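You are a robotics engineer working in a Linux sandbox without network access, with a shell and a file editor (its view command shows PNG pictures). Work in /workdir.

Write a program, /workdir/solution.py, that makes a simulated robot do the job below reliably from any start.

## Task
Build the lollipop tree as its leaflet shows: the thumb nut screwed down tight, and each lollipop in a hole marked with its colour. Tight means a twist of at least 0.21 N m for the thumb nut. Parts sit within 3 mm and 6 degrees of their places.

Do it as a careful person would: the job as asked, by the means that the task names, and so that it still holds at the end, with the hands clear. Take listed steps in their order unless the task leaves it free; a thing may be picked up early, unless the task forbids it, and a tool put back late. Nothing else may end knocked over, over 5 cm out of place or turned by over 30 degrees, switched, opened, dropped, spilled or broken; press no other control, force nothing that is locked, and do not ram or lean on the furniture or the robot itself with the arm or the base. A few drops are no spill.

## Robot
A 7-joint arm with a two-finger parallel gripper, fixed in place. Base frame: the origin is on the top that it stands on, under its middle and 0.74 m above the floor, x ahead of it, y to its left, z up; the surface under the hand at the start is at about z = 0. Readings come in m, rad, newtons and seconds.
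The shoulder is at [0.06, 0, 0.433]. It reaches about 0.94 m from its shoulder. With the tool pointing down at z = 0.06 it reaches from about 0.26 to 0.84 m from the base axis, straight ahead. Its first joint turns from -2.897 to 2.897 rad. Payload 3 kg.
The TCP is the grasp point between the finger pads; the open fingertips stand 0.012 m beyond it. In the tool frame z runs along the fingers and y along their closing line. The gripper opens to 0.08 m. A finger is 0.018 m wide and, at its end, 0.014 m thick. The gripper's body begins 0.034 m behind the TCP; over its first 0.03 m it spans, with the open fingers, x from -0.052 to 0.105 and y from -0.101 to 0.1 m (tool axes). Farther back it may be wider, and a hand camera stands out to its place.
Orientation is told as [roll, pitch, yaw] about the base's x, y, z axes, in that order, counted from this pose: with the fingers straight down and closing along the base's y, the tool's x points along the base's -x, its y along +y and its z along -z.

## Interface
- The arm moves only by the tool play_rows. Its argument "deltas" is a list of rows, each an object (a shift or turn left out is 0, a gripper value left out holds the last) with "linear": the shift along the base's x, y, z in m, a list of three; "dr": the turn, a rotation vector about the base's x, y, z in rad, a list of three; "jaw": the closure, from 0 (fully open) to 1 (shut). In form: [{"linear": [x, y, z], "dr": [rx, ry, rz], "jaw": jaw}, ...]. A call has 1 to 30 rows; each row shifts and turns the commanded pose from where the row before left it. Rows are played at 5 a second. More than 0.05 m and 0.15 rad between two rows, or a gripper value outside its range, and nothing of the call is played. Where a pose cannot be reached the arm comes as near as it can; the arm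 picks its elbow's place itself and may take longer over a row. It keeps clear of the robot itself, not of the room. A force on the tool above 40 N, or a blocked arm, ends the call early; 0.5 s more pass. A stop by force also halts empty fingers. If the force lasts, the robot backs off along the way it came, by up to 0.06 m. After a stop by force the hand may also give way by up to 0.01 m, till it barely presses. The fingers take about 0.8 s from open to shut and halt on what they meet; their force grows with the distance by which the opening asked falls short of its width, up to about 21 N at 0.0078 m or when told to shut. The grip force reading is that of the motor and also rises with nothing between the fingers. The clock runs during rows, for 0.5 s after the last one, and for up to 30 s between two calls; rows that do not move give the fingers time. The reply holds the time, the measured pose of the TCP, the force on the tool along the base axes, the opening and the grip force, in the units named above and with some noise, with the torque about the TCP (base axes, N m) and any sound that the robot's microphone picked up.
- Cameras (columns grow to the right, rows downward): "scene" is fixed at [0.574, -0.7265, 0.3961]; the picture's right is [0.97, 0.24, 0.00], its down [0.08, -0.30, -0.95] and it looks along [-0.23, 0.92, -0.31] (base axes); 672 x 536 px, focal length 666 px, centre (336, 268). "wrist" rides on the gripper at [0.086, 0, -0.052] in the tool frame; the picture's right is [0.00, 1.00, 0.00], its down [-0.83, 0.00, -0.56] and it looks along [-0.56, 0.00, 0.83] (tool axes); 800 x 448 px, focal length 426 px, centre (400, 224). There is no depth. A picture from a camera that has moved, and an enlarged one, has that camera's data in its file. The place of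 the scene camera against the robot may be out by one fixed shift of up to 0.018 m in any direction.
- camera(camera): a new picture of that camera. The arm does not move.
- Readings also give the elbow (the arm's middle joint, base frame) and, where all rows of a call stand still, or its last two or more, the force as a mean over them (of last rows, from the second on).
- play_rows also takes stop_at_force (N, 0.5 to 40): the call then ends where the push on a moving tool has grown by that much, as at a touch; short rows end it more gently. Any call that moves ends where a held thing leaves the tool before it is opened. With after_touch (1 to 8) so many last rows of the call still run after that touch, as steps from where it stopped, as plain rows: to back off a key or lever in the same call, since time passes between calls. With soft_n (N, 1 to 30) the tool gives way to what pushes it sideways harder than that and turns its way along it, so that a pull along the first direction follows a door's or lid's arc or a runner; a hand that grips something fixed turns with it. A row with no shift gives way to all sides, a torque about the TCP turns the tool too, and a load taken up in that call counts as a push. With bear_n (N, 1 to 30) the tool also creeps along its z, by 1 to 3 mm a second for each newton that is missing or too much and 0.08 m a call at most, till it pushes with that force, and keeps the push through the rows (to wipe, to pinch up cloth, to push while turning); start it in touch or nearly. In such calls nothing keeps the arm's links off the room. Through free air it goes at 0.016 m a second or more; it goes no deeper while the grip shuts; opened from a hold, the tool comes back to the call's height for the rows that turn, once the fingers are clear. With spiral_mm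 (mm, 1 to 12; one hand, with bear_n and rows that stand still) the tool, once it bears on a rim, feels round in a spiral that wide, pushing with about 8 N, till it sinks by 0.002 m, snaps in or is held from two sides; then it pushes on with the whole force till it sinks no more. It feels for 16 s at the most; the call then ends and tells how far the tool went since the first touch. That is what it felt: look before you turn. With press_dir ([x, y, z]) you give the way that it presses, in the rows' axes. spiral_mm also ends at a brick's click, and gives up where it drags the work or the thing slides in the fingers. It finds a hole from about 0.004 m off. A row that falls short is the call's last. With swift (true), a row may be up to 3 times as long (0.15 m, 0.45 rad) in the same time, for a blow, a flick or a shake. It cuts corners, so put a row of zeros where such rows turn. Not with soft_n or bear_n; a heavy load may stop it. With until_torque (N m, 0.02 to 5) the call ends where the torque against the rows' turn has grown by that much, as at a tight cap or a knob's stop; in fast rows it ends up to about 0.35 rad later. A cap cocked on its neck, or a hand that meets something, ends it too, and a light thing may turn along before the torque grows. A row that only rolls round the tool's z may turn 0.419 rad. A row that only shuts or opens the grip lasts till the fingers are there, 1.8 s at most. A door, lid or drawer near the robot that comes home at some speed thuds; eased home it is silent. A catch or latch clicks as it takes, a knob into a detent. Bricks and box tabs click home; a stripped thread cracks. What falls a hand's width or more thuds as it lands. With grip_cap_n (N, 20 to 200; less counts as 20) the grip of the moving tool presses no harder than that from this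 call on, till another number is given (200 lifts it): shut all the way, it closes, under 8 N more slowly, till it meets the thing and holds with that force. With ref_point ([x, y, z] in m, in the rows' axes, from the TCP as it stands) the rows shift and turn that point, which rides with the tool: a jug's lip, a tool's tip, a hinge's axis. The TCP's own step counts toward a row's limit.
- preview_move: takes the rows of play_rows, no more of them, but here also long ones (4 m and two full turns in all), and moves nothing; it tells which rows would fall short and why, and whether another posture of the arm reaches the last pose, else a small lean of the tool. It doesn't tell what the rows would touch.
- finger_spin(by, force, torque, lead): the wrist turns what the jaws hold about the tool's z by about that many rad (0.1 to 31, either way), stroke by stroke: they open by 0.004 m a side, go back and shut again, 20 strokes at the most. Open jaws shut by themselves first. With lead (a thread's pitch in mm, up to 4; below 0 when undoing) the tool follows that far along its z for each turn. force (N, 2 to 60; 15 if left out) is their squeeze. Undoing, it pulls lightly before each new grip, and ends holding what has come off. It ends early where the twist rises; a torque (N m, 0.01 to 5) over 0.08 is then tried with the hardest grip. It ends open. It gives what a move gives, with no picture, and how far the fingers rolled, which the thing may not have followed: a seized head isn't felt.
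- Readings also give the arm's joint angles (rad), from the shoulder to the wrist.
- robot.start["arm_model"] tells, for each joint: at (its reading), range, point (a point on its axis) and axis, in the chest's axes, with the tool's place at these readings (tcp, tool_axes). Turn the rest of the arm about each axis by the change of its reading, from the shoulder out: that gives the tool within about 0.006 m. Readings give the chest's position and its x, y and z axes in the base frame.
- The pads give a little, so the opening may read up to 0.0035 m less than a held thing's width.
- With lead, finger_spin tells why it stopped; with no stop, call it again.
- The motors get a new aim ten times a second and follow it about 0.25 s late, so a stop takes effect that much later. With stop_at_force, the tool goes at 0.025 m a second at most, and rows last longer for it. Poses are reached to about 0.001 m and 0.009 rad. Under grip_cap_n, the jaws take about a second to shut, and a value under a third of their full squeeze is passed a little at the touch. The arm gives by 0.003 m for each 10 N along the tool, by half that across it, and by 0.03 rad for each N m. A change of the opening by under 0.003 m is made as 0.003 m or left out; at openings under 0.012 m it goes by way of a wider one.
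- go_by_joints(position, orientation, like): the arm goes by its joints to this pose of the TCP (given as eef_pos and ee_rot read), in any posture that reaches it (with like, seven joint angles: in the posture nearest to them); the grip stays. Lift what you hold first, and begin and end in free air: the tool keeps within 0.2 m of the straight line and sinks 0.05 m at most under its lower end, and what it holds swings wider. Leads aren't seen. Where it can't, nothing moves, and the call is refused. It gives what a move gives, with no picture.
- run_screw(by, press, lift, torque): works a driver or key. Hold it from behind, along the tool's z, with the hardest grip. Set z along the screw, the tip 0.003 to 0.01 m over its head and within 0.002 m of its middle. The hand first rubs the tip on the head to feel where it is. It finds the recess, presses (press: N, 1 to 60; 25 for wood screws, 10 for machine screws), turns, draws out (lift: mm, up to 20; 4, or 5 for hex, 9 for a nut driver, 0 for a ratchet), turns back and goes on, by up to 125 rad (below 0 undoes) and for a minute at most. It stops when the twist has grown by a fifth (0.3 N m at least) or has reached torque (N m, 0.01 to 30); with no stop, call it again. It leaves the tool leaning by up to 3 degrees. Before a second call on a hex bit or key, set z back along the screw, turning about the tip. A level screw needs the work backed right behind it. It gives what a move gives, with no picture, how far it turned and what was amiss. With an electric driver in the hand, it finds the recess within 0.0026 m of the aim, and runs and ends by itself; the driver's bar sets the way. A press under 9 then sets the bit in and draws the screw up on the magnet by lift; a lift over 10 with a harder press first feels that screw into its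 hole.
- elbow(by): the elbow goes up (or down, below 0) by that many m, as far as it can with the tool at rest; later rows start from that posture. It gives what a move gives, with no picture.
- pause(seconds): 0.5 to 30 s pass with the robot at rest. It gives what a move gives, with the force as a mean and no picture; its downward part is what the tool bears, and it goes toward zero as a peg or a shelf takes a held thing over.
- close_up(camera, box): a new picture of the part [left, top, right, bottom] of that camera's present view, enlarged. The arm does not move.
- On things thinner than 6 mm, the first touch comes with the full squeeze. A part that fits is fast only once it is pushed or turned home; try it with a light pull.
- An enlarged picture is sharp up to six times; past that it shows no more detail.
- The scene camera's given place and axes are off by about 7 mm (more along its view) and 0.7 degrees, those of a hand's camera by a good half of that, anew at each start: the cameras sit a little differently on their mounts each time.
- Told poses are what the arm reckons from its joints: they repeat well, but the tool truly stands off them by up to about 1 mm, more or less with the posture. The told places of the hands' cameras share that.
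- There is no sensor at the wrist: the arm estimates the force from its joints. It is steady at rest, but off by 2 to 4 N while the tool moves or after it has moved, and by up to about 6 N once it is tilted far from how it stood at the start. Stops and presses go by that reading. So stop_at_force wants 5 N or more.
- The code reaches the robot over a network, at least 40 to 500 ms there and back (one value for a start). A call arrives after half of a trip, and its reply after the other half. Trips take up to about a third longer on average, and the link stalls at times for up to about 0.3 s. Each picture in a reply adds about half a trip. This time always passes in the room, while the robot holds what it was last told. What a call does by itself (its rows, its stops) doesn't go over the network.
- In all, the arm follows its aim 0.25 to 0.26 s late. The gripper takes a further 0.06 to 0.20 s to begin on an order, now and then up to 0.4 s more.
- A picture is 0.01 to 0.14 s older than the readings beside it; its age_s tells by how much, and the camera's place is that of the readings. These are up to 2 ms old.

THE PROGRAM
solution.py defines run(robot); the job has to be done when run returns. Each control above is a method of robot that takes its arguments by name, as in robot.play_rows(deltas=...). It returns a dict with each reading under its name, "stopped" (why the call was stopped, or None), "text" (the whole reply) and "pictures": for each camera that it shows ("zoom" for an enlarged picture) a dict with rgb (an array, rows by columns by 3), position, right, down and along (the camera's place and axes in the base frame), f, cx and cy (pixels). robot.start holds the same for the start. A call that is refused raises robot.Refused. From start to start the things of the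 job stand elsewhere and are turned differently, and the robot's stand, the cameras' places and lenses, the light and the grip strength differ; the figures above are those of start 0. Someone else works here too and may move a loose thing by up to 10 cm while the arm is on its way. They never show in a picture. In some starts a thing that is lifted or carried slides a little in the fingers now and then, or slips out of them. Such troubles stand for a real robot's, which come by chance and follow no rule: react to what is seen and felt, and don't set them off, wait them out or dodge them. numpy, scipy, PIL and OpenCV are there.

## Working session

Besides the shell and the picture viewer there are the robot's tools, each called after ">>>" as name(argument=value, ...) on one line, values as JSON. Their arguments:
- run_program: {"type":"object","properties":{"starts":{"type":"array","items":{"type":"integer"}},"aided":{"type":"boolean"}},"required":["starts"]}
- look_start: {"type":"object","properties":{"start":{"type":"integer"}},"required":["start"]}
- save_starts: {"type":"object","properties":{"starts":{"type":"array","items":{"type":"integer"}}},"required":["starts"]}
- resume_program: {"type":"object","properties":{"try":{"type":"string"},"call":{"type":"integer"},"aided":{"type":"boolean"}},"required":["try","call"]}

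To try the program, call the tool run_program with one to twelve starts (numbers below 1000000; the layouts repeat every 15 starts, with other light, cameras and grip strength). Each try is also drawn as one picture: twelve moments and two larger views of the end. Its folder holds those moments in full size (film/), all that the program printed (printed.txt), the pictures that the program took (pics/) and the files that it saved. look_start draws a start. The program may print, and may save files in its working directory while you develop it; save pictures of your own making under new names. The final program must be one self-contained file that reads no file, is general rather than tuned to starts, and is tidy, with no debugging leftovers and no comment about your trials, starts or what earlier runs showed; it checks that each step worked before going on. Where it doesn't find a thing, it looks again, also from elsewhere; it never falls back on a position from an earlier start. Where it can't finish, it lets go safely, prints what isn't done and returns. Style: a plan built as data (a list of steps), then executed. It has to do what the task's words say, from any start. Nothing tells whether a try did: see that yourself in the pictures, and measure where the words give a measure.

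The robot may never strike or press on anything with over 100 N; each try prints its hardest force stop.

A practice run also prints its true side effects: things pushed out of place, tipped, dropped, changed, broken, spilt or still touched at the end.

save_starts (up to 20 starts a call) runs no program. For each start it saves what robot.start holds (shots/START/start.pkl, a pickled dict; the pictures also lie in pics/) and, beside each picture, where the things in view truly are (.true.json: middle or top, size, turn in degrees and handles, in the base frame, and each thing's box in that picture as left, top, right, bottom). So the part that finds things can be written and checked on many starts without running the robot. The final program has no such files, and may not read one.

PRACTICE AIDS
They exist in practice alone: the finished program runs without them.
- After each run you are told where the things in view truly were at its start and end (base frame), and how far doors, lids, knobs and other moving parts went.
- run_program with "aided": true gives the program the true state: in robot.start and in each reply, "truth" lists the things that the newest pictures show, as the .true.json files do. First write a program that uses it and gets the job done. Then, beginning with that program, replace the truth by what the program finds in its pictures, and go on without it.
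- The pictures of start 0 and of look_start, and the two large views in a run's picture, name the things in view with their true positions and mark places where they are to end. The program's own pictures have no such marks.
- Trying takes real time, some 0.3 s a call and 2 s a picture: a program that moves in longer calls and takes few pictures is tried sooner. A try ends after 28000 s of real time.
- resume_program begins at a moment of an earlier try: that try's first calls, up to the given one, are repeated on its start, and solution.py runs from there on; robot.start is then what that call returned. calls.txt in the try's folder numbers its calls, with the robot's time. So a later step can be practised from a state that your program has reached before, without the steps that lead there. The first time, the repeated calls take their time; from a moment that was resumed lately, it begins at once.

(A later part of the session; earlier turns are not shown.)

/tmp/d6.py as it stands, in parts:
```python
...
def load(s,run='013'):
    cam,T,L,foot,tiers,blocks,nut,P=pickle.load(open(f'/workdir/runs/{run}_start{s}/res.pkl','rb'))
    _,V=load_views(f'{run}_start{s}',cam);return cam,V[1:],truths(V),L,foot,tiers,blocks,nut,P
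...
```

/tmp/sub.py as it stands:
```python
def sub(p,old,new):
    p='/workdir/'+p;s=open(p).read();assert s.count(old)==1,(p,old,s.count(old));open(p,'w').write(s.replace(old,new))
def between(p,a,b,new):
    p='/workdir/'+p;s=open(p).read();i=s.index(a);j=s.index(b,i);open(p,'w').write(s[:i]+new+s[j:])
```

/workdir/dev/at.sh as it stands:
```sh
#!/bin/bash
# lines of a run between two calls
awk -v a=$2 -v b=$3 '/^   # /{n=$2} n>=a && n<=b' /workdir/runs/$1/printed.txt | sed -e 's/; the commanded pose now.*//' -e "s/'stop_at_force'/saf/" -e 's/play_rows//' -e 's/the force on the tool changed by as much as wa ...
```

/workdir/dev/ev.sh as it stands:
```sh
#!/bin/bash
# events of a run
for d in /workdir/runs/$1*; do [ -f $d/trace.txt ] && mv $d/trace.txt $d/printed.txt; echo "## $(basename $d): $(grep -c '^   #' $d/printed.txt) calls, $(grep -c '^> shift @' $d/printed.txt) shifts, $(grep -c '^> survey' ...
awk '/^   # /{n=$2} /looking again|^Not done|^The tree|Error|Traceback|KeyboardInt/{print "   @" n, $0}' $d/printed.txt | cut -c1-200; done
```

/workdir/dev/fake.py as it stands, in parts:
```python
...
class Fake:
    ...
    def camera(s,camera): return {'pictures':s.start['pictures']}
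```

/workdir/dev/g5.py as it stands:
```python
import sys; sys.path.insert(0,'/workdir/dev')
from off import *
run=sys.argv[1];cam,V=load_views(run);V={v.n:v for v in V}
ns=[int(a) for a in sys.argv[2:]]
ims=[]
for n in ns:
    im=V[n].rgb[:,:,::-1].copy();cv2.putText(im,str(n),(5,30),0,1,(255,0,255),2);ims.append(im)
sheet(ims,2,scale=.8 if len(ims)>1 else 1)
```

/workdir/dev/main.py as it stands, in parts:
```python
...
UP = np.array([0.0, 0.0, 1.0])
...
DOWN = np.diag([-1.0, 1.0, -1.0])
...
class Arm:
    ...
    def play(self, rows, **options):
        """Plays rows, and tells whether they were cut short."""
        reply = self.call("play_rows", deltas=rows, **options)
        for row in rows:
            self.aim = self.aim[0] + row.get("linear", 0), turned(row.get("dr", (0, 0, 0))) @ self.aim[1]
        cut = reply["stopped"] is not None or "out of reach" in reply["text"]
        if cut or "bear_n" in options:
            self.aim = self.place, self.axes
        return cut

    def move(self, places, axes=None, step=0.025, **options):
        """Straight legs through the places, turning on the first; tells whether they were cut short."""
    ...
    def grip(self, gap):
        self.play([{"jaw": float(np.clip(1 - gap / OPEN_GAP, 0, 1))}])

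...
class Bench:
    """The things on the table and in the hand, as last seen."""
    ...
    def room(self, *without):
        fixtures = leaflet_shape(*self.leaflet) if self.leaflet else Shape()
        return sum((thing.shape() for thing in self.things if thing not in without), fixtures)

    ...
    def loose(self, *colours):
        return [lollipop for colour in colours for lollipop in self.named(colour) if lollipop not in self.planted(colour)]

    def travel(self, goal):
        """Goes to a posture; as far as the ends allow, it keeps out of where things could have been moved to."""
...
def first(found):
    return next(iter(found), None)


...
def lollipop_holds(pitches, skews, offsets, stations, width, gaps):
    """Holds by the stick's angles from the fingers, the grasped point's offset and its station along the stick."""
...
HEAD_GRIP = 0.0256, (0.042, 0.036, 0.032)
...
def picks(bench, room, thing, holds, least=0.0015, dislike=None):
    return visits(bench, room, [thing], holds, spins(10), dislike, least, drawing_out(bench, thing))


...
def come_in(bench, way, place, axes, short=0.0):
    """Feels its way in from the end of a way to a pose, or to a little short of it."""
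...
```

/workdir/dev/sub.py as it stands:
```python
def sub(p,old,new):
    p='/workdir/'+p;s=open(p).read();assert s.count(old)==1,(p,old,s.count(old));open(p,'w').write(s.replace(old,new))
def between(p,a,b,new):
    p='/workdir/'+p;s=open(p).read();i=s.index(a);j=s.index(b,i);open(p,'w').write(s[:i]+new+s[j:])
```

View /workdir/runs/026_start59/film.png

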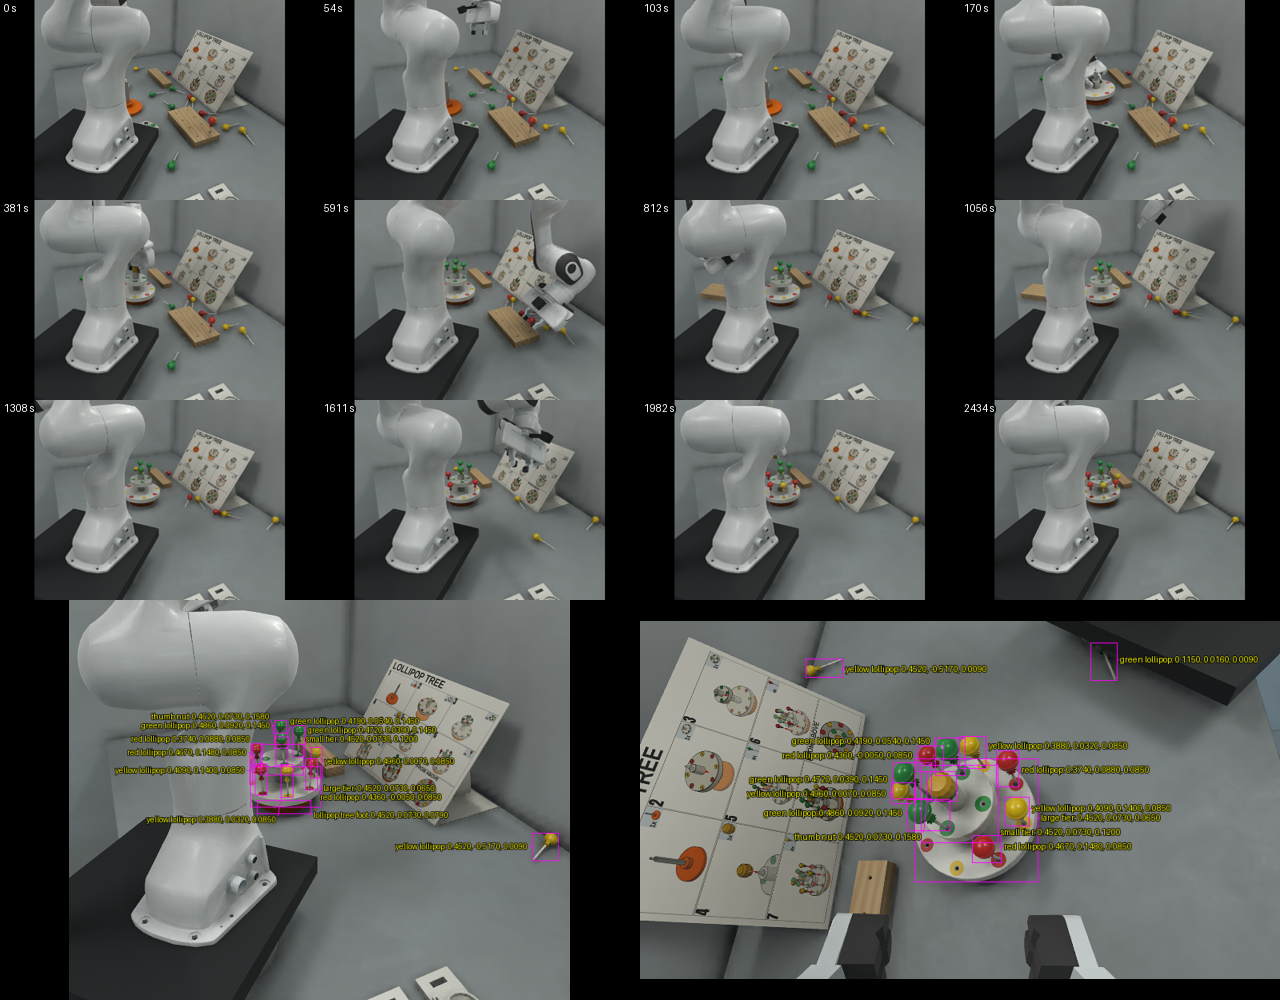

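```bash
cd /workdir/dev; ./at.sh 026_start59 30 42 200 | grep -v "^   #" | head -30;  ./at.sh 026_start59 225 290 220 | grep -v " camera$"
```

```text
> find_lean @38 nut [ 0.3827 -0.2846  0.    ] yaw0.0 tilt0.0
< find_lean nut [ 0.3834 -0.2852  0.    ] yaw0.0 tilt0.0 0.4s
===== room round the foot @38
> make_room_for @38
> shift @38 green [0.4964 0.0392 0.0129] c0.2 gap42 a90 f0 off[0 0 3] legs1/1
> take @38 green [0.4964 0.0392 0.0129] c0.2 gap42 a90 f0 off[0 0 3] legs1/1
> approach @38 green [0.4964 0.0392 0.0129] c0.2 gap42 a90 f0 off[0 0 3] legs1/1
> look_again @42 green [0.4964 0.0392 0.0129]>[ 0.799 -0.586 -0.137]
< look_again green [0.4965 0.0393 0.0129]>[ 0.799 -0.586 -0.137] 0.0s
   # 225 go_by_joints {} t550 [0.607  0.1651 0.2675] F [-0.3  3.1  1.3] g 0.0253 
   # 226 go_by_joints {} t552 [0.5646 0.1561 0.2393] F [-0.4  2.7  0.7] g 0.0255 
   # 227 go_by_joints {} t554 [0.525  0.138  0.2257] F [-2.6  0.7  1.4] g 0.0255 
   # 228 go_by_joints {} t556 [0.4927 0.1138 0.2245] F [0.  2.3 1.8] g 0.0255 
< carry green [0.4895 0.1131 0.179 ] c0.5 gap42 a55 f0 off[-1  0  3] legs1/1 0.3s
   # 230  {saf: 8, 'rows': 1} t558 [0.4929 0.1138 0.2057] F [1.1 1.2 1.8] g 0.0253 
> find_held_lollipop @231 green [-0.0009 -0.0001  0.0028]>[ 0.823 -0.001  0.568]
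< find_held_lollipop green [-0.0013  0.      0.0022]>[ 0.837 -0.002  0.548] 0.3s
  votes [0.96 1.02]
> follow_tree @231 small tier [0.454  0.0997 0.095 ] yaw-24.3 tilt0.0
> look_again @231 small tier [0.454  0.0997 0.095 ] yaw-24.3 tilt0.0
< look_again small tier [0.4535 0.0998 0.0954] yaw-24.4 tilt0.0 0.0s
< follow_tree small tier [0.4535 0.0998 0.0954] yaw-24.4 tilt0.0 0.0s
> put_tip_in @231 [0.4891 0.1132 0.1149]
   # 232  {'rows': 2} t560 [0.4889 0.1138 0.2029] F [0.9 1.5 0.9] g 0.0253 
   # 233  {'rows': 1} t561 [0.4907 0.1145 0.201 ] F [0.2 1.2 0. ] g 0.0253 
   # 234  {'rows': 1} t562 [0.4894 0.1128 0.1994] F [-0.3  1.5 -0.4] g 0.0253 
> press_down @234 [0.4894 0.1128 0.1796] 0.0015
   # 235  {saf: 10, 'rows': 17} t564 [0.49   0.1139 0.1969] F [0.4 1.9 1.2] g 0.0253 stopped in row 5: touch
< press_down 0.0171 0.0s
   # 236  {'rows': 1} t565 [0.4887 0.1133 0.2045] F [ 0.   1.9 -1.2] g 0.0253 
   # 237  {'rows': 1} t566 [0.489  0.1134 0.2034] F [-0.3  1.6 -0.5] g 0.0253 
   # 238  {'rows': 1} t566 [0.4878 0.1129 0.2007] F [-1.2  2.4  0.1] g 0.0253 
> press_down @238 [0.4878 0.1129 0.1796] 0.0015
   # 239  {saf: 10, 'rows': 18} t568 [0.4883 0.1131 0.1971] F [1.  0.3 1.6] g 0.0253 stopped in row 6: touch
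< press_down 0.0173 0.0s
   # 240  {'rows': 1} t569 [0.4881 0.1131 0.2046] F [0.1 1.7 1.3] g 0.0253 
   # 241  {'rows': 2} t571 [0.4911 0.1139 0.203 ] F [-1.9  2.4  1. ] g 0.0253 
   # 242  {'rows': 1} t572 [0.4918 0.1154 0.2012] F [-1.1  2.3 -0.2] g 0.0253 
   # 243  {'rows': 1} t572 [0.4917 0.1142 0.1991] F [-0.6  3.2  0.8] g 0.0253 
> press_down @243 [0.4917 0.1142 0.1796] 0.0015
   # 244  {saf: 10, 'rows': 17} t576 [0.4926 0.1148 0.1801] F [-0.3  1.7 -0.4] g 0.0253 stopped in row 17: touch
< press_down 0.0003 0.0s
< put_tip_in True 0.1s
> let_go @244 green [0.4895 0.1131 0.179 ] c0.5 gap42 a55 f0 off[-1  0  3] legs1/1 green [0.4891 0.1132 0.1794]>[ 0.  0. -1.]
   # 245  {'rows': 1, 'jaw': 0.47} t578 [0.4913 0.1147 0.18  ] F [-0.8  1.2 -1.3] g 0.0425 
   # 246  {'rows': 4} t579 [0.5451 0.1364 0.2195] F [-0.4  0.7 -0.4] g 0.0425 
> look_again @247 green [0.4891 0.1132 0.1794]>[ 0.  0. -1.]
< look_again green [0.49   0.1148 0.1785]>[ 0.  0. -1.] 0.0s
===== red lollipop 1 in its hole @247
> pick_for_planting @247 red
< pick_for_planting red [ 0.2778 -0.2874  0.0846] c0.2 gap42 a49 f0 off[0 0 0] legs1/1 1.3s
> take @247 red [ 0.2778 -0.2874  0.0846] c0.2 gap42 a49 f0 off[0 0 0] legs1/1
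> approach @247 red [ 0.2778 -0.2874  0.0846] c0.2 gap42 a49 f0 off[0 0 0] legs1/1
   # 248  {'rows': 1, 'jaw': 0.47} t582 [0.5449 0.1362 0.2195] F [-0.1  1.  -0.2] g 0.0425 
   # 249 go_by_joints {} t585 [ 0.2926 -0.3016  0.2437] F [-1.4  3.6  1.6] g 0.0425 
   # 250 go_by_joints {} t587 [ 0.3137 -0.3278  0.1281] F [1.1 4.6 2.2] g 0.0425 
> look_again @251 red [ 0.2778 -0.2874  0.0846]>[-0.002  0.048 -0.999]
< look_again red [ 0.2738 -0.2841  0.0846]>[-0.003  0.047 -0.999] 0.0s
   # 252  {saf: 8, 'rows': 3} t591 [ 0.2738 -0.2835  0.085 ] F [-0.5  3.9  0.6] g 0.0425 
< approach red [ 0.2738 -0.2841  0.0846]>[-0.003  0.047 -0.999] 0.3s
   # 253  {'rows': 1, 'jaw': 1.0} t593 [ 0.2739 -0.2839  0.0849] F [-2.2  5.9  0.9] g 0.0253 
   # 254  {'rows': 3} t594 [ 0.2734 -0.2843  0.1298] F [0.7 3.8 1.3] g 0.0 stopped in row 3: the held thing left the tool; the commanded pose is now the measured one
red lollipop 1 in its hole: the hand was stopped on its way out; looking again
===== the parts found @254
   # 255  {'rows': 1} t595 [ 0.2734 -0.2844  0.1296] F [0.7 4.  1.3] g 0.0 
> abandon @255
   # 256  {'rows': 7} t597 [ 0.273  -0.2834  0.2901] F [-0.5  2.9  3. ] g 0.0 
> survey @256
   # 257 go_by_joints {} t600 [ 0.2856 -0.3136  0.3094] F [-0.4  2.1 -0.7] g 0.0 
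   # 258 go_by_joints {} t602 [ 0.3363 -0.3193  0.3492] F [-1.9 -1.1  1.7] g 0.0 
   # 260 go_by_joints {} t605 [ 0.1294 -0.2977  0.33  ] F [-1.7  1.5 -1.4] g 0.0 
   # 261 go_by_joints {} t607 [ 0.0642 -0.2266  0.3384] F [-1.7  1.3  2.7] g 0.0 
   # 263 go_by_joints {} t610 [ 0.28   -0.1581  0.3437] F [-0.8  2.9  1.8] g 0.0 
   # 264 go_by_joints {} t612 [0.3582 0.1264 0.3482] F [-1.8 -0.2 -0.3] g 0.0 
   # 266 go_by_joints {} t615 [0.5488 0.3167 0.3505] F [-0.5  1.4  1.1] g 0.0 
   # 268 go_by_joints {} t617 [0.6472 0.2689 0.3357] F [-2.7  1.4  0.5] g 0.0 
   # 269 go_by_joints {} t620 [0.7439 0.0872 0.349 ] F [1.  1.6 0.8] g 0.0 
   # 271 go_by_joints {} t622 [ 0.4817 -0.1177  0.3488] F [-1.3  0.9  1.6] g 0.0 
   # 273 go_by_joints {} t625 [0.5018 0.0569 0.3794] F [-0.9  1.6  1.1] g 0.0 
   # 274 go_by_joints {} t627 [0.4833 0.1299 0.4486] F [-2.  -0.1  0.8] g 0.0 
< survey  4.9s
      foot [0.4525 0.1004 0.    ] yaw-114.4 tilt0.0
      large tier [0.4525 0.1004 0.035 ] yaw-114.4 tilt0.0
      small tier [0.4525 0.1004 0.095 ] yaw-114.4 tilt0.0
      wide block [ 0.3488 -0.2583  0.    ] yaw24.9 tilt0.0
      long block [0.6923 0.0719 0.    ] yaw-135.1 tilt0.0
      red [ 0.5391 -0.1471  0.0129]>[-0.99   0.041 -0.136]
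      red [0.7726 0.0399 0.0129]>[ 0.639  0.757 -0.137]
      red [ 0.4144 -0.3093  0.0129]>[ 0.696 -0.705 -0.136]
      red [ 0.2802 -0.3181  0.086 ]>[-0.024  0.025 -0.999]
      yellow [ 0.5343 -0.1861  0.0129]>[-0.783 -0.605 -0.142]
      yellow [ 0.3547 -0.3392  0.0129]>[ 0.748 -0.65  -0.131]
      yellow [0.7621 0.2529 0.0129]>[ 0.951 -0.278 -0.135]
      yellow [ 0.3601 -0.4032  0.0129]>[-0.789 -0.599 -0.136]
      green [0.4706 0.0658 0.179 ]>[-0.059 -0.013 -0.998]
      green [0.4922 0.1163 0.179 ]>[-0.051 -0.031 -0.998]
      green [0.4427 0.1382 0.179 ]>[-0.044 -0.029 -0.999]
      green [0.4218 0.0875 0.179 ]>[-0.06  -0.007 -0.998]
      nut [0.4525 0.1004 0.1431] yaw0.0 tilt0.0
===== red lollipop 1 in its hole @275
> pick_for_planting @275 red
< pick_for_planting red [ 0.2802 -0.3181  0.086 ] c0.4 gap42 a49 f0 off[0 0 0] legs1/1 1.3s
> take @275 red [ 0.2802 -0.3181  0.086 ] c0.4 gap42 a49 f0 off[0 0 0] legs1/1
> approach @275 red [ 0.2802 -0.3181  0.086 ] c0.4 gap42 a49 f0 off[0 0 0] legs1/1
   # 276  {'rows': 1, 'jaw': 0.47} t634 [0.4833 0.1298 0.4485] F [-2.  -0.2  0.7] g 0.042 
   # 277 go_by_joints {} t637 [ 0.518  -0.0312  0.2171] F [-2.7  2.8 -1.6] g 0.042 
   # 278 go_by_joints {} t639 [ 0.4066 -0.3309  0.3095] F [-2.  -2.   1.5] g 0.042 
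   # 279 go_by_joints {} t641 [ 0.3044 -0.272   0.1323] F [-1.6 -1.1  0.7] g 0.042 
> look_again @280 red [ 0.2802 -0.3181  0.086 ]>[-0.024  0.025 -0.999]
< look_again red [ 0.2828 -0.3169  0.086 ]>[-0.024  0.025 -0.999] 0.0s
   # 281  {saf: 8, 'rows': 3} t645 [ 0.2823 -0.3166  0.0856] F [-2.5  2.5  1.4] g 0.042 
< approach red [ 0.2828 -0.3169  0.086 ]>[-0.024  0.025 -0.999] 0.9s
   # 282  {'rows': 1, 'jaw': 1.0} t646 [ 0.2824 -0.3164  0.0856] F [-0.6 -2.8  0.2] g 0.0253 
   # 283  {'rows': 3} t647 [ 0.2825 -0.317   0.1307] F [ 0.8  0.6 -3.8] g 0.0244 
> find_held_lollipop @284 red [-0.0006  0.     -0.0001]>[ 0.755 -0.006  0.656]
< find_held_lollipop red [ 0.0023 -0.0001  0.0048]>[ 0.755 -0.007  0.656] 0.2s
  votes [0.68 0.68]
> carry @284
   # 285 go_by_joints {} t650 [ 0.2827 -0.3167  0.1315] F [-0.1 -0.3  0.2] g 0.0 stopped: the held thing left the tool; the commanded pose is now the measured one
red lollipop 1 in its hole: the arm was stopped on its way; looking again
===== the parts found @285
> abandon @285
   # 286  {'rows': 7} t652 [ 0.2822 -0.316   0.2919] F [0.1 0.7 0. ] g 0.0 
> survey @286
   # 287 go_by_joints {} t656 [ 0.4376 -0.3058  0.4298] F [ 0.1 -1.9  0.1] g 0.0 
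   # 288 go_by_joints {} t658 [ 0.4975 -0.2609  0.2531] F [-1.1  0.5  1.6] g 0.0 
   # 289 go_by_joints {} t660 [ 0.5386 -0.2717  0.6098] F [-2.8 -1.1  0.4] g 0.0 
   # 290 go_by_joints {} t662 [ 0.3359 -0.3189  0.3483] F [-0.8  2.2  2.4] g 0.0 
```

```bash
cd /workdir/dev; grep -v " camera$" ../runs/026_start59/printed.txt | awk '/^   # /{n=$2} (n>=305 && n<=320) || (n>=340 && n<=372) || (n>=618 && n<=629)' | grep -E "^   # |wide block|      red|find_held|^< appr" | sed -e 's/; the commanded pose now.*//; s/; the commanded pose is.*//' -e "s/'stop_at_force'/saf/" -e 's/play_rows//' | cut -c1-150; python3 g5.py 026_start59 251 284 280 317
```

```text
   # 305 go_by_joints {} t685 [0.5008 0.0575 0.3776] F [-0.1  1.1  1.2] g 0.0 
   # 306 go_by_joints {} t687 [0.4823 0.1304 0.4486] F [-0.1  0.  -0.4] g 0.0 
      wide block [ 0.3264 -0.2493  0.    ] yaw36.1 tilt0.0
      red [ 0.5393 -0.1473  0.0129]>[-0.99   0.045 -0.136]
      red [0.7728 0.0398 0.0129]>[ 0.636  0.76  -0.138]
      red [ 0.4099 -0.3199  0.0129]>[ 0.778 -0.614 -0.137]
      red [ 0.2721 -0.3214  0.0851]>[-0.046  0.1   -0.994]
   # 308  {'rows': 1, 'jaw': 0.47} t694 [0.4823 0.1303 0.4485] F [-0.1  0.  -0.3] g 0.0425 
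   # 309 go_by_joints {} t696 [ 0.5016 -0.0492  0.3291] F [0.1 1.6 1. ] g 0.0425 
   # 310 go_by_joints {} t698 [ 0.4218 -0.2345  0.2255] F [0.4 1.5 1.2] g 0.0425 
   # 311 go_by_joints {} t701 [ 0.2424 -0.3494  0.1426] F [-0.7  2.4  1. ] g 0.0425 
   # 313  {saf: 8, 'rows': 3} t704 [ 0.2734 -0.3237  0.0858] F [-0.4  0.3  2.2] g 0.0425 
< approach red [ 0.274  -0.3236  0.0851]>[-0.03   0.106 -0.994] 0.1s
   # 314  {'rows': 1, 'jaw': 1.0} t706 [ 0.2742 -0.3235  0.085 ] F [-0.8  0.2  5.2] g 0.026 
   # 315  {'rows': 3} t707 [ 0.2746 -0.3231  0.1294] F [ 1.3  0.  -5. ] g 0.0262 
> find_held_lollipop @316 red [ 0.      0.     -0.0003]>[0.559 0.002 0.829]
< find_held_lollipop red [-0.0009  0.0002 -0.0013]>[ 0.275 -0.151  0.949] 0.2s
   # 317 go_by_joints {} t713 [ 0.243  -0.3814  0.2624] F [-0.9  0.1 -1.4] g 0.0207 
   # 318 go_by_joints {} t713 [ 0.2435 -0.3819  0.2646] F [-2.2  1.2  1.7] g 0.0 heard: thud | stopped: the held thing left the tool
   # 319 go_by_joints {} t716 [ 0.2917 -0.3483  0.3025] F [-2.8  1.3  0.6] g 0.0 
   # 320 go_by_joints {} t718 [ 0.3366 -0.319   0.3484] F [-1.2  0.7 -0.2] g 0.0 
   # 340 go_by_joints {} t752 [0.5379 0.3106 0.3414] F [-0.8  0.2  1.6] g 0.0 
   # 341 go_by_joints {} t754 [0.6021 0.3695 0.3275] F [-3.3  0.3  0.1] g 0.0 
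   # 342 go_by_joints {} t756 [0.6591 0.4274 0.3228] F [-1.4  0.7  1.3] g 0.0 
   # 344 go_by_joints {} t758 [0.8543 0.1055 0.341 ] F [-1.5 -1.1  0.9] g 0.0 
   # 346 go_by_joints {} t760 [0.828  0.0759 0.3413] F [-0.7 -0.6  2.9] g 0.0 
   # 347 go_by_joints {} t762 [ 0.7043 -0.0984  0.2939] F [-1.8  0.9  0.2] g 0.0 
   # 349 go_by_joints {} t765 [ 0.5342 -0.2535  0.3494] F [-1.4  0.7  0.5] g 0.0 
   # 350 go_by_joints {} t768 [ 0.3371 -0.4398  0.3377] F [ 0.2 -0.5  0. ] g 0.0 
   # 352 go_by_joints {} t771 [ 0.2478 -0.2309  0.3018] F [-0.4  2.   1.9] g 0.0 
   # 354 go_by_joints {} t774 [ 0.4515 -0.2793  0.3179] F [-0.3  1.1  0.2] g 0.0 
   # 355 go_by_joints {} t776 [ 0.5777 -0.0804  0.2741] F [-1.1  2.1 -0.3] g 0.0 
   # 356 go_by_joints {} t778 [0.6536 0.0703 0.3861] F [-1.2  1.8  3.1] g 0.0 
      wide block [ 0.2345 -0.4148  0.    ] yaw-102.0 tilt0.0
      red [ 0.5392 -0.1469  0.0129]>[-0.99   0.043 -0.134]
      red [0.7728 0.0398 0.0129]>[ 0.637  0.759 -0.138]
      red [ 0.4099 -0.3199  0.0129]>[ 0.772 -0.625 -0.115]
      red [ 0.2418 -0.5044  0.0858]>[ 0.01   0.005 -1.   ]
   # 358  {'rows': 1, 'jaw': 0.47} t787 [0.6536 0.0703 0.3861] F [-1.3  1.8  3. ] g 0.0416 
   # 359 go_by_joints {} t789 [ 0.6048 -0.1869  0.2704] F [-2.5  1.   1. ] g 0.0416 
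   # 360 go_by_joints {} t791 [ 0.4375 -0.4143  0.3735] F [-0.4 -1.3 -1. ] g 0.0416 
   # 361 go_by_joints {} t793 [ 0.2599 -0.4552  0.1322] F [-1.7 -1.  -0.9] g 0.0416 
   # 363  {saf: 8, 'rows': 3} t797 [ 0.2417 -0.5042  0.086 ] F [-1.3  0.   0.1] g 0.0416 
< approach red [ 0.2421 -0.5034  0.0858]>[ 0.009  0.006 -1.   ] 0.3s
   # 364  {'rows': 1, 'jaw': 1.0} t799 [ 0.242  -0.5034  0.0854] F [-2.9 -1.3 -0.3] g 0.0257 
   # 365  {'rows': 3} t800 [ 0.2416 -0.5041  0.1301] F [ 1.4 -1.3 -2.7] g 0.026 
> find_held_lollipop @366 red [-0.0004  0.     -0.0004]>[0.755 0.    0.656]
< find_held_lollipop red [-0.0005 -0.0002 -0.    ]>[0.756 0.002 0.655] 0.2s
   # 367 go_by_joints {} t804 [ 0.4018 -0.3613  0.2348] F [ 0.4  0.3 -5.8] g 0.0257 
   # 368 go_by_joints {} t806 [0.3989 0.2671 0.2723] F [-0.7 -1.4 -0.9] g 0.0257 
   # 369 go_by_joints {} t808 [0.3772 0.1369 0.1672] F [-2.4  1.5  2.1] g 0.0106 stopped: the force on the tool passed its limit at 40 N (the readings
   # 370 go_by_joints {} t811 [0.3974 0.2828 0.1564] F [-0.7 -5.1  9.3] g 0.0 
   # 371 go_by_joints {} t812 [0.397  0.2827 0.1564] F [-0.9 -2.5  0.4] g 0.0 heard: thud | stopped: the held thing left the tool
   # 372  {'rows': 7} t814 [0.396  0.2819 0.3166] F [-1.6 -0.8  0.8] g 0.0 
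   # 618  {'rows': 1, 'jaw': 0.47} t1266 [ 0.5803 -0.1148  0.3668] F [-0.8  1.9 -0.4] g 0.0422 
   # 619 go_by_joints {} t1269 [0.3842 0.299  0.3136] F [-0.8  2.2  0.2] g 0.0422 
   # 620 go_by_joints {} t1272 [0.3964 0.2739 0.1469] F [-1.6  0.   1. ] g 0.0422 
   # 622  {saf: 8, 'rows': 3} t1276 [0.4275 0.2637 0.0856] F [-0.5  1.4  0.2] g 0.0422 
< approach red [0.4275 0.2641 0.0858]>[ 0.004  0.024 -1.   ] 0.4s
   # 623  {'rows': 1, 'jaw': 1.0} t1277 [0.4263 0.2646 0.0858] F [-2.9  0.2  3.8] g 0.0255 
   # 624  {'rows': 3} t1278 [0.4274 0.2629 0.1302] F [-2.5  1.9 -5.5] g 0.026 
> find_held_lollipop @625 red [-0.0012  0.      0.0005]>[0.481 0.002 0.877]
< find_held_lollipop red [ 0.0008 -0.0006  0.0041]>[-0.012 -0.038  0.999] 0.1s
   # 626 go_by_joints REFUSED it found no way there; nothing moved
   # 627 go_by_joints {} t1281 [0.2679 0.4557 0.2063] F [-1.7 -2.4  0.6] g 0.0264 
   # 628 go_by_joints {} t1282 [0.2171 0.4974 0.2556] F [0.8 0.3 1.9] g 0.0 heard: thud | stopped: the held thing left the tool
   # 629 go_by_joints {} t1286 [0.5507 0.2894 0.3488] F [-2.7  2.7  0.9] g 0.0 Traceback (most recent call last):
  File "/workdir/dev/g5.py", line 7, in <module>
    im=V[n].rgb[:,:,::-1].copy();cv2.putText(im,str(n),(5,30),0,1,(255,0,255),2);ims.append(im)
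       ~^^^
KeyError: 317
```

View /workdir/dev/t.png

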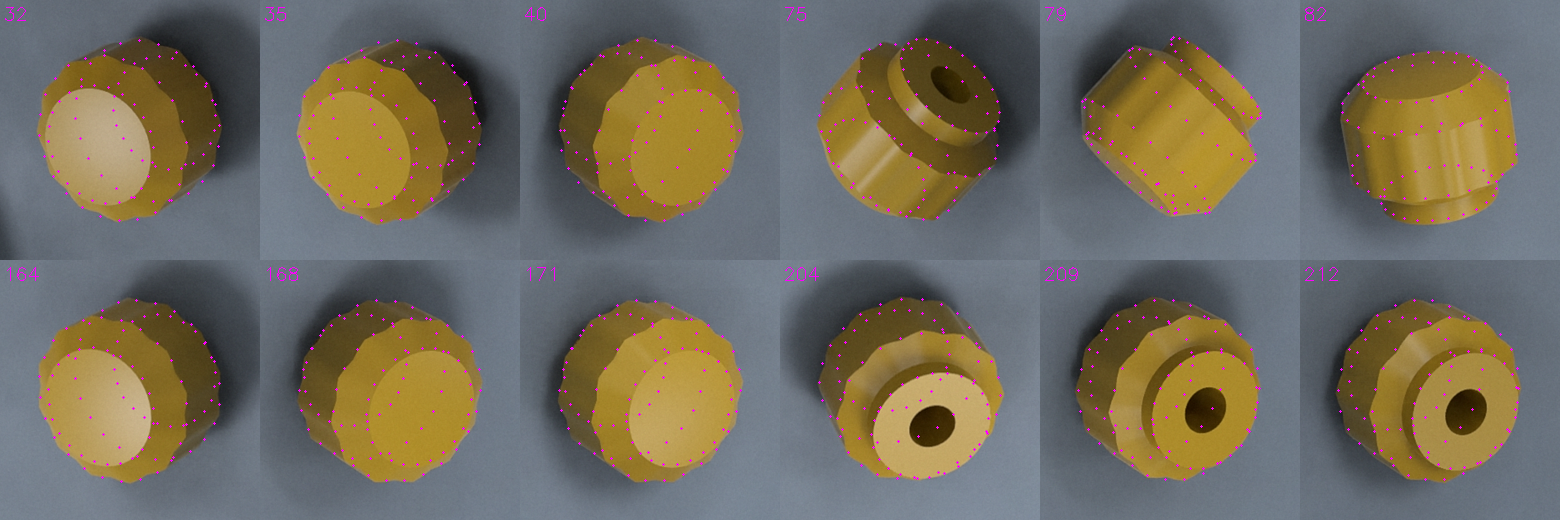

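```bash
cd /workdir/dev; python3 g5.py 026_start59 251 284 316 366; python3 - <<'EOF'
import json,glob
for s in range(15):
    seen=set()
    for f in glob.glob(f'/workdir/shots/{s}/pics/*.true.json'):
        d=json.load(open(f)); d=d if isinstance(d,list) else d.get('things',d)
        for t in d:
            if 'lollipop' in t['name'] and t['name'].split()[0] in('red','green','yellow') and t['centre'][2]>.0105: seen.add((t['name'],tuple(t['centre']),t.get('tilt')))
    print(s,seen)
EOF
```

```text
0 {('green lollipop', (0.484, 0.208, 0.011), 86)}
1 set()
2 set()
3 set()
4 set()
5 set()
6 {('green lollipop', (0.221, -0.281, 0.016), 93), ('green lollipop', (0.414, -0.288, 0.016), 93)}
7 set()
8 set()
9 {('green lollipop', (0.492, -0.451, 0.047), 180)}
10 set()
11 {('green lollipop', (0.317, -0.504, 0.031), 71)}
12 set()
13 set()
14 {('red lollipop', (0.278, -0.288, 0.052), 0)}
```

View /workdir/dev/t.png

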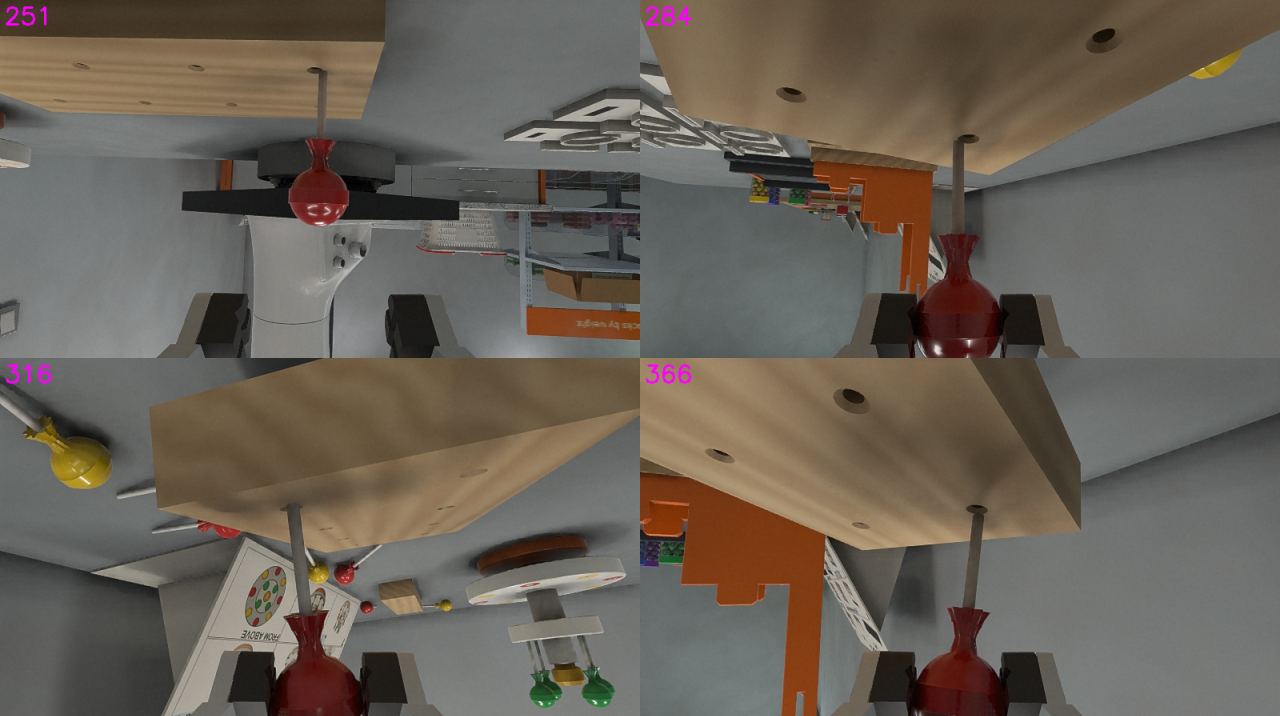

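```bash
cd /workdir/dev; cat > exp_pull.py <<'EOF'
import sys; sys.path.insert(0,'/workdir/dev')
import trace_ as T
import main as M
from main import *
def truth(b,pic=True):
    r=b.arm.robot.robot.camera(camera='wrist')
    return ' | '.join('%s %s y%s t%s'%(t['name'][:4],t['centre'],t['yaw'],t['tilt']) for t in r['truth'] if ('wide' in t['name'] or (t['name'].startswith('red') and t['centre'][2]>.03)))
def force(b): return np.round(b.arm.robot.robot.pause(seconds=.6)['ft_force'],1)
def script(robot):
    b=Bench(robot);arm=b.arm
    lol=[l for l in b.loose('red') if l.place[2]>.05][0];lol.axes=DOWN
    holds=lollipop_holds([0],[0],[(0,0,0.0)],[0.0],*HEAD_GRIP)
    v=first(picks(b,b.room(lol),lol,holds));arm.grip(v.gap);b.travel(v.empty.q)
    print('X',truth(b))
    come_in(b,v.empty,v.place,v.axes);print('X open',force(b),truth(b))
    arm.grip(0);print('X shut',force(b),truth(b))
    for k in range(10):
        arm.move(arm.aim[0]+(.002 if k<4 else .005)*UP,step=.001);print('X',k,arm.place,force(b),truth(b))
def run(robot):
    M.run=script;T.run(robot,resume=('026_start59',247))
EOF
cat > ../solution.py <<'EOF'
import sys; sys.path.insert(0,'/workdir/dev')
from exp_pull import run
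EOF
sed -n '245,250p' ../runs/026_start59/calls.txt | cut -c1-100
```

```text
245 577.7 s play_rows
246 579.2 s play_rows
247 579.4 s camera
248 581.9 s play_rows
249 585.1 s go_by_joints
250 587.3 s go_by_joints
```

>>> resume_program(try="026_start59", call=246, aided=true)

```text
start 59: the program ran to its end; ended at 579 s after 0 calls; force stops 0; side effects: none; picture: runs/027_start59/film.png
truly, at the start (base frame, m): lollipop tree foot middle [0.354, 0.098, 0.079], turned -25.0 degrees; large tier middle [0.498, 0.265, 0.03], turned -145.0 degrees; small tier middle [0.222, -0.05, 0.025], turned 20.0 degrees; red lollipop middle [0.278, -0.288, 0.052], turned -17.0 degrees; yellow lollipop middle [0.795, 0.243, 0.008], turned 46.0 degrees; red lollipop middle [0.435, -0.26, 0.008], turned -124.0 degrees; yellow lollipop middle [0.381, -0.362, 0.008], turned -103.0 degrees; red lollipop middle [0.507, -0.146, 0.008], turned -120.0 degrees; yellow lollipop middle [0.488, -0.174, 0.008], turned -107.0 degrees; red lollipop middle [0.795, 0.065, 0.008], turned -12.0 degrees; yellow lollipop middle [0.334, -0.424, 0.008], turned 155.0 degrees; green lollipop middle [0.446, -0.067, 0.008], turned -11.0 degrees; green lollipop middle [0.118, -0.197, 0.008], turned -62.0 degrees; green lollipop middle [0.524, 0.019, 0.008], turned 26.0 degrees; green lollipop middle [0.591, -0.07, 0.008], turned -36.0 degrees; thumb nut middle [0.384, -0.286, 0.013], turned 123.0 degrees
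truly, at the end (base frame, m): lollipop tree foot middle [0.453, 0.099, 0.079], turned -24.0 degrees; large tier middle [0.453, 0.1, 0.065], turned 156.0 degrees; small tier middle [0.453, 0.099, 0.12], turned -24.0 degrees; red lollipop middle [0.278, -0.288, 0.052], turned -17.0 degrees; red lollipop middle [0.435, -0.26, 0.008], turned -124.0 degrees; yellow lollipop middle [0.381, -0.362, 0.008], turned -103.0 degrees; red lollipop middle [0.507, -0.146, 0.008], turned -120.0 degrees; yellow lollipop middle [0.488, -0.174, 0.008], turned -107.0 degrees; red lollipop middle [0.795, 0.065, 0.008], turned -12.0 degrees; yellow lollipop middle [0.334, -0.424, 0.008], turned 155.0 degrees; green lollipop middle [0.469, 0.065, 0.145], turned -45.0 degrees; green lollipop middle [0.491, 0.115, 0.145], turned -11.0 degrees; green lollipop middle [0.42, 0.087, 0.145], turned 0.0 degrees; green lollipop middle [0.441, 0.137, 0.145], turned 90.0 degrees; thumb nut middle [0.453, 0.099, 0.158], turned -94.0 degrees; long lollipop block middle [0.693, 0.071, 0.014], turned -135.0 degrees
ValueError: attempt to get argmin of an empty sequence
```

```bash
cd /workdir/dev; sed -i "s/holds=lollipop_holds(\[0\],\[0\],\[(0,0,0.0)\],\[0.0\],\*HEAD_GRIP)/holds=Holds(np.zeros((1,3)),np.eye(3)[None],np.zeros(1),*HEAD_GRIP)/" exp_pull.py; grep -c "np.eye" exp_pull.py
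```

```text
1
```

>>> resume_program(try="026_start59", call=246, aided=true)

```text
start 59: the program ran to its end; ended at 626 s after 40 calls; force stops 0; side effects: none; picture: runs/028_start59/film.png
truly, at the start (base frame, m): lollipop tree foot middle [0.354, 0.098, 0.079], turned -25.0 degrees; large tier middle [0.498, 0.265, 0.03], turned -145.0 degrees; small tier middle [0.222, -0.05, 0.025], turned 20.0 degrees; red lollipop middle [0.278, -0.288, 0.052], turned -17.0 degrees; yellow lollipop middle [0.795, 0.243, 0.008], turned 46.0 degrees; red lollipop middle [0.435, -0.26, 0.008], turned -124.0 degrees; yellow lollipop middle [0.381, -0.362, 0.008], turned -103.0 degrees; red lollipop middle [0.507, -0.146, 0.008], turned -120.0 degrees; yellow lollipop middle [0.488, -0.174, 0.008], turned -107.0 degrees; red lollipop middle [0.795, 0.065, 0.008], turned -12.0 degrees; yellow lollipop middle [0.334, -0.424, 0.008], turned 155.0 degrees; green lollipop middle [0.446, -0.067, 0.008], turned -11.0 degrees; green lollipop middle [0.118, -0.197, 0.008], turned -62.0 degrees; green lollipop middle [0.524, 0.019, 0.008], turned 26.0 degrees; green lollipop middle [0.591, -0.07, 0.008], turned -36.0 degrees; thumb nut middle [0.384, -0.286, 0.013], turned 123.0 degrees
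truly, at the end (base frame, m): lollipop tree foot middle [0.453, 0.099, 0.079], turned -24.0 degrees; large tier middle [0.453, 0.1, 0.065], turned 156.0 degrees; small tier middle [0.453, 0.099, 0.12], turned -24.0 degrees; red lollipop middle [0.301, -0.281, 0.052], turned -19.0 degrees; red lollipop middle [0.415, -0.324, 0.009], turned -86.0 degrees; yellow lollipop middle [0.381, -0.362, 0.008], turned -103.0 degrees; red lollipop middle [0.795, 0.065, 0.008], turned -12.0 degrees; yellow lollipop middle [0.334, -0.424, 0.008], turned 155.0 degrees; green lollipop middle [0.469, 0.065, 0.145], turned -45.0 degrees; green lollipop middle [0.491, 0.115, 0.145], turned -11.0 degrees; green lollipop middle [0.42, 0.087, 0.145], turned 0.0 degrees; green lollipop middle [0.441, 0.137, 0.145], turned 90.0 degrees; thumb nut middle [0.453, 0.099, 0.158], turned -94.0 degrees; wide lollipop block middle [0.36, -0.216, 0.014], turned -151.0 degrees; jar shelf middle [-0.039, -0.442, 0.009], turned -135.0 degrees; lollipop tree leaflet middle [0.671, -0.204, 0.133], turned -135.0 degrees
X 9 [ 0.2779 -0.2869  0.1195] [ 0.2 -0.5  1.5] red  [0.301, -0.281, 0.052] y-19.0 t1 | wide [0.36, -0.216, 0.014] y-151.0 t0
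```

```bash
cd /workdir/dev; ./ev.sh 028 >/dev/null; grep "^X" ../runs/028_start59/printed.txt
```

```text
X red  [0.278, -0.288, 0.052] y-17.0 t0 | wide [0.321, -0.208, 0.014] y-135.0 t0
X open [-1.   0.8  2.2] red  [0.278, -0.288, 0.052] y-17.0 t0 | wide [0.321, -0.208, 0.014] y-135.0 t0
X shut [-1.7  1.6  0.1] red  [0.278, -0.286, 0.052] y-26.0 t4 | wide [0.331, -0.214, 0.014] y-144.0 t0
X 0 [ 0.2778 -0.2876  0.0856] [-1.3  0.   2.6] red  [0.284, -0.285, 0.052] y-14.0 t1 | wide [0.317, -0.2, 0.014] y-128.0 t0
X 1 [ 0.2778 -0.2876  0.0885] [-2.3 -1.8  0.5] red  [0.286, -0.284, 0.053] y-26.0 t0 | wide [0.341, -0.213, 0.014] y-144.0 t0
X 2 [ 0.2778 -0.2867  0.0897] [-1.1 -0.7  0.4] red  [0.298, -0.278, 0.052] y-35.0 t2 | wide [0.362, -0.215, 0.014] y-152.0 t0
X 3 [ 0.2778 -0.2873  0.0913] [-1.1 -0.7  0.4] red  [0.298, -0.278, 0.052] y-35.0 t2 | wide [0.361, -0.215, 0.014] y-152.0 t0
X 4 [ 0.278  -0.2874  0.0961] [-2.3 -0.1  0.7] red  [0.297, -0.279, 0.052] y-34.0 t2 | wide [0.361, -0.215, 0.014] y-152.0 t0
X 5 [ 0.2783 -0.2876  0.1004] [-2.1  0.3  0.9] red  [0.298, -0.278, 0.052] y-34.0 t2 | wide [0.361, -0.214, 0.014] y-152.0 t0
X 6 [ 0.2782 -0.2876  0.1053] [-1.2  0.5  1.5] red  [0.298, -0.278, 0.052] y-34.0 t2 | wide [0.36, -0.215, 0.014] y-152.0 t0
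X 7 [ 0.2782 -0.2873  0.1102] [-0.9  0.9  0. ] red  [0.301, -0.281, 0.052] y-19.0 t1 | wide [0.36, -0.216, 0.014] y-151.0 t0
X 8 [ 0.2781 -0.2873  0.1148] [0.1 0.3 0.6] red  [0.301, -0.281, 0.052] y-19.0 t1 | wide [0.36, -0.216, 0.014] y-151.0 t0
X 9 [ 0.2779 -0.2869  0.1195] [ 0.2 -0.5  1.5] red  [0.301, -0.281, 0.052] y-19.0 t1 | wide [0.36, -0.216, 0.014] y-151.0 t0
```

```bash
cd /workdir/dev; grep -E "^   #" ../runs/028_start59/printed.txt | cut -c1-150 | head -12; python3 - <<'EOF'
from sub import *
between('dev/exp_pull.py',"    arm.grip(0);",'def run','''    for g in (.03,.027,.024):
        arm.grip(g);print('X shut',g,arm.gap,force(b),truth(b))
    for k in range(3): print('X wait',arm.gap,force(b),truth(b))
    for k in range(10):
        arm.move(arm.aim[0]+(.002 if k<4 else .005)*UP,step=.001);print('X',k,arm.place,arm.gap,force(b),truth(b))
''')
EOF
```

```text
   # 248 play_rows {'rows': 1, 'jaw': 0.47} t580 [0.5445 0.1363 0.2193] F [-0.1  1.  -0.2] g 0.0425 
   # 249 go_by_joints {} t583 [ 0.3816 -0.316   0.3934] F [-2.4  0.2 -0.6] g 0.0425 
   # 250 go_by_joints {} t585 [ 0.2781 -0.2873  0.1546] F [-2.5  1.5 -1.2] g 0.0425 
   # 251 play_rows {'stop_at_force': 8, 'rows': 3} t589 [ 0.2779 -0.2873  0.0845] F [-1.   0.8  2.1] g 0.0425 
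   # 252 play_rows {'rows': 1, 'jaw': 1.0} t592 [ 0.2776 -0.2868  0.084 ] F [-0.6  1.9  0.8] g 0.0253 
   # 253 play_rows {'rows': 3} t595 [ 0.2778 -0.2876  0.0857] F [1.5 0.9 2.1] g 0.0255 
   # 254 play_rows {'rows': 3} t598 [ 0.2778 -0.2876  0.0886] F [-2.8  0.  -0.5] g 0.0253 
   # 255 play_rows {'rows': 3} t601 [ 0.2778 -0.2867  0.0898] F [ 0.8  3.6 -3.9] g 0.0242 
   # 256 play_rows {'rows': 3} t603 [ 0.2778 -0.2873  0.0914] F [-1.1 -0.8  0.5] g 0.0 stopped in row 1: the held thing left the tool; the commanded p
   # 257 play_rows {'rows': 6} t607 [ 0.278  -0.2874  0.0962] F [-2.2 -0.1  0.7] g 0.0 
   # 258 play_rows {'rows': 6} t610 [ 0.2783 -0.2876  0.1005] F [-2.1  0.6  0.8] g 0.0 
   # 259 play_rows {'rows': 6} t614 [ 0.2782 -0.2876  0.1054] F [-1.1  0.5  1.5] g 0.0 
```

>>> resume_program(try="026_start59", call=246, aided=true)

```text
start 59: the program ran to its end; ended at 639 s after 52 calls; force stops 2, the hardest at 40 N; side effects: lol red does not stay where it was left; picture: runs/029_start59/film.png
truly, at the start (base frame, m): lollipop tree foot middle [0.354, 0.098, 0.079], turned -25.0 degrees; large tier middle [0.498, 0.265, 0.03], turned -145.0 degrees; small tier middle [0.222, -0.05, 0.025], turned 20.0 degrees; red lollipop middle [0.278, -0.288, 0.052], turned -17.0 degrees; yellow lollipop middle [0.795, 0.243, 0.008], turned 46.0 degrees; red lollipop middle [0.435, -0.26, 0.008], turned -124.0 degrees; yellow lollipop middle [0.381, -0.362, 0.008], turned -103.0 degrees; red lollipop middle [0.507, -0.146, 0.008], turned -120.0 degrees; yellow lollipop middle [0.488, -0.174, 0.008], turned -107.0 degrees; red lollipop middle [0.795, 0.065, 0.008], turned -12.0 degrees; yellow lollipop middle [0.334, -0.424, 0.008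], turned 155.0 degrees; green lollipop middle [0.446, -0.067, 0.008], turned -11.0 degrees; green lollipop middle [0.118, -0.197, 0.008], turned -62.0 degrees; green lollipop middle [0.524, 0.019, 0.008], turned 26.0 degrees; green lollipop middle [0.591, -0.07, 0.008], turned -36.0 degrees; thumb nut middle [0.384, -0.286, 0.013], turned 123.0 degrees
truly, at the end (base frame, m): lollipop tree foot middle [0.453, 0.099, 0.079], turned -24.0 degrees; large tier middle [0.453, 0.1, 0.065], turned 156.0 degrees; small tier middle [0.453, 0.099, 0.12], turned -24.0 degrees; red lollipop middle [0.358, -0.306, 0.044], turned 8.0 degrees; red lollipop middle [0.435, -0.26, 0.008], turned -124.0 degrees; yellow lollipop middle [0.407, -0.375, 0.008], turned -109.0 degrees; yellow lollipop middle [0.488, -0.174, 0.008], turned -107.0 degrees; red lollipop middle [0.795, 0.065, 0.008], turned -12.0 degrees; yellow lollipop middle [0.334, -0.424, 0.008], turned 155.0 degrees; green lollipop middle [0.469, 0.065, 0.145], turned -45.0 degrees; green lollipop middle [0.491, 0.115, 0.145], turned -11.0 degrees; green lollipop middle [0.42, 0.087, 0.145], turned 0.0 degrees; green lollipop middle [0.441, 0.137, 0.145], turned 90.0 degrees; thumb nut middle [0.453, 0.099, 0.158], turned -94.0 degrees; wide lollipop block middle [0.344, -0.23, 0.014], turned -104.0 degrees; jar shelf middle [-0.039, -0.442, 0.009], turned -135.0 degrees
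X 9 [ 0.2783 -0.2877  0.1233] 0.0242 [-1.1 -0.7 -0.2] red  [0.358, -0.307, 0.044] y8.0 t34 | wide [0.344, -0.23, 0.014] y-104.0 t0
```

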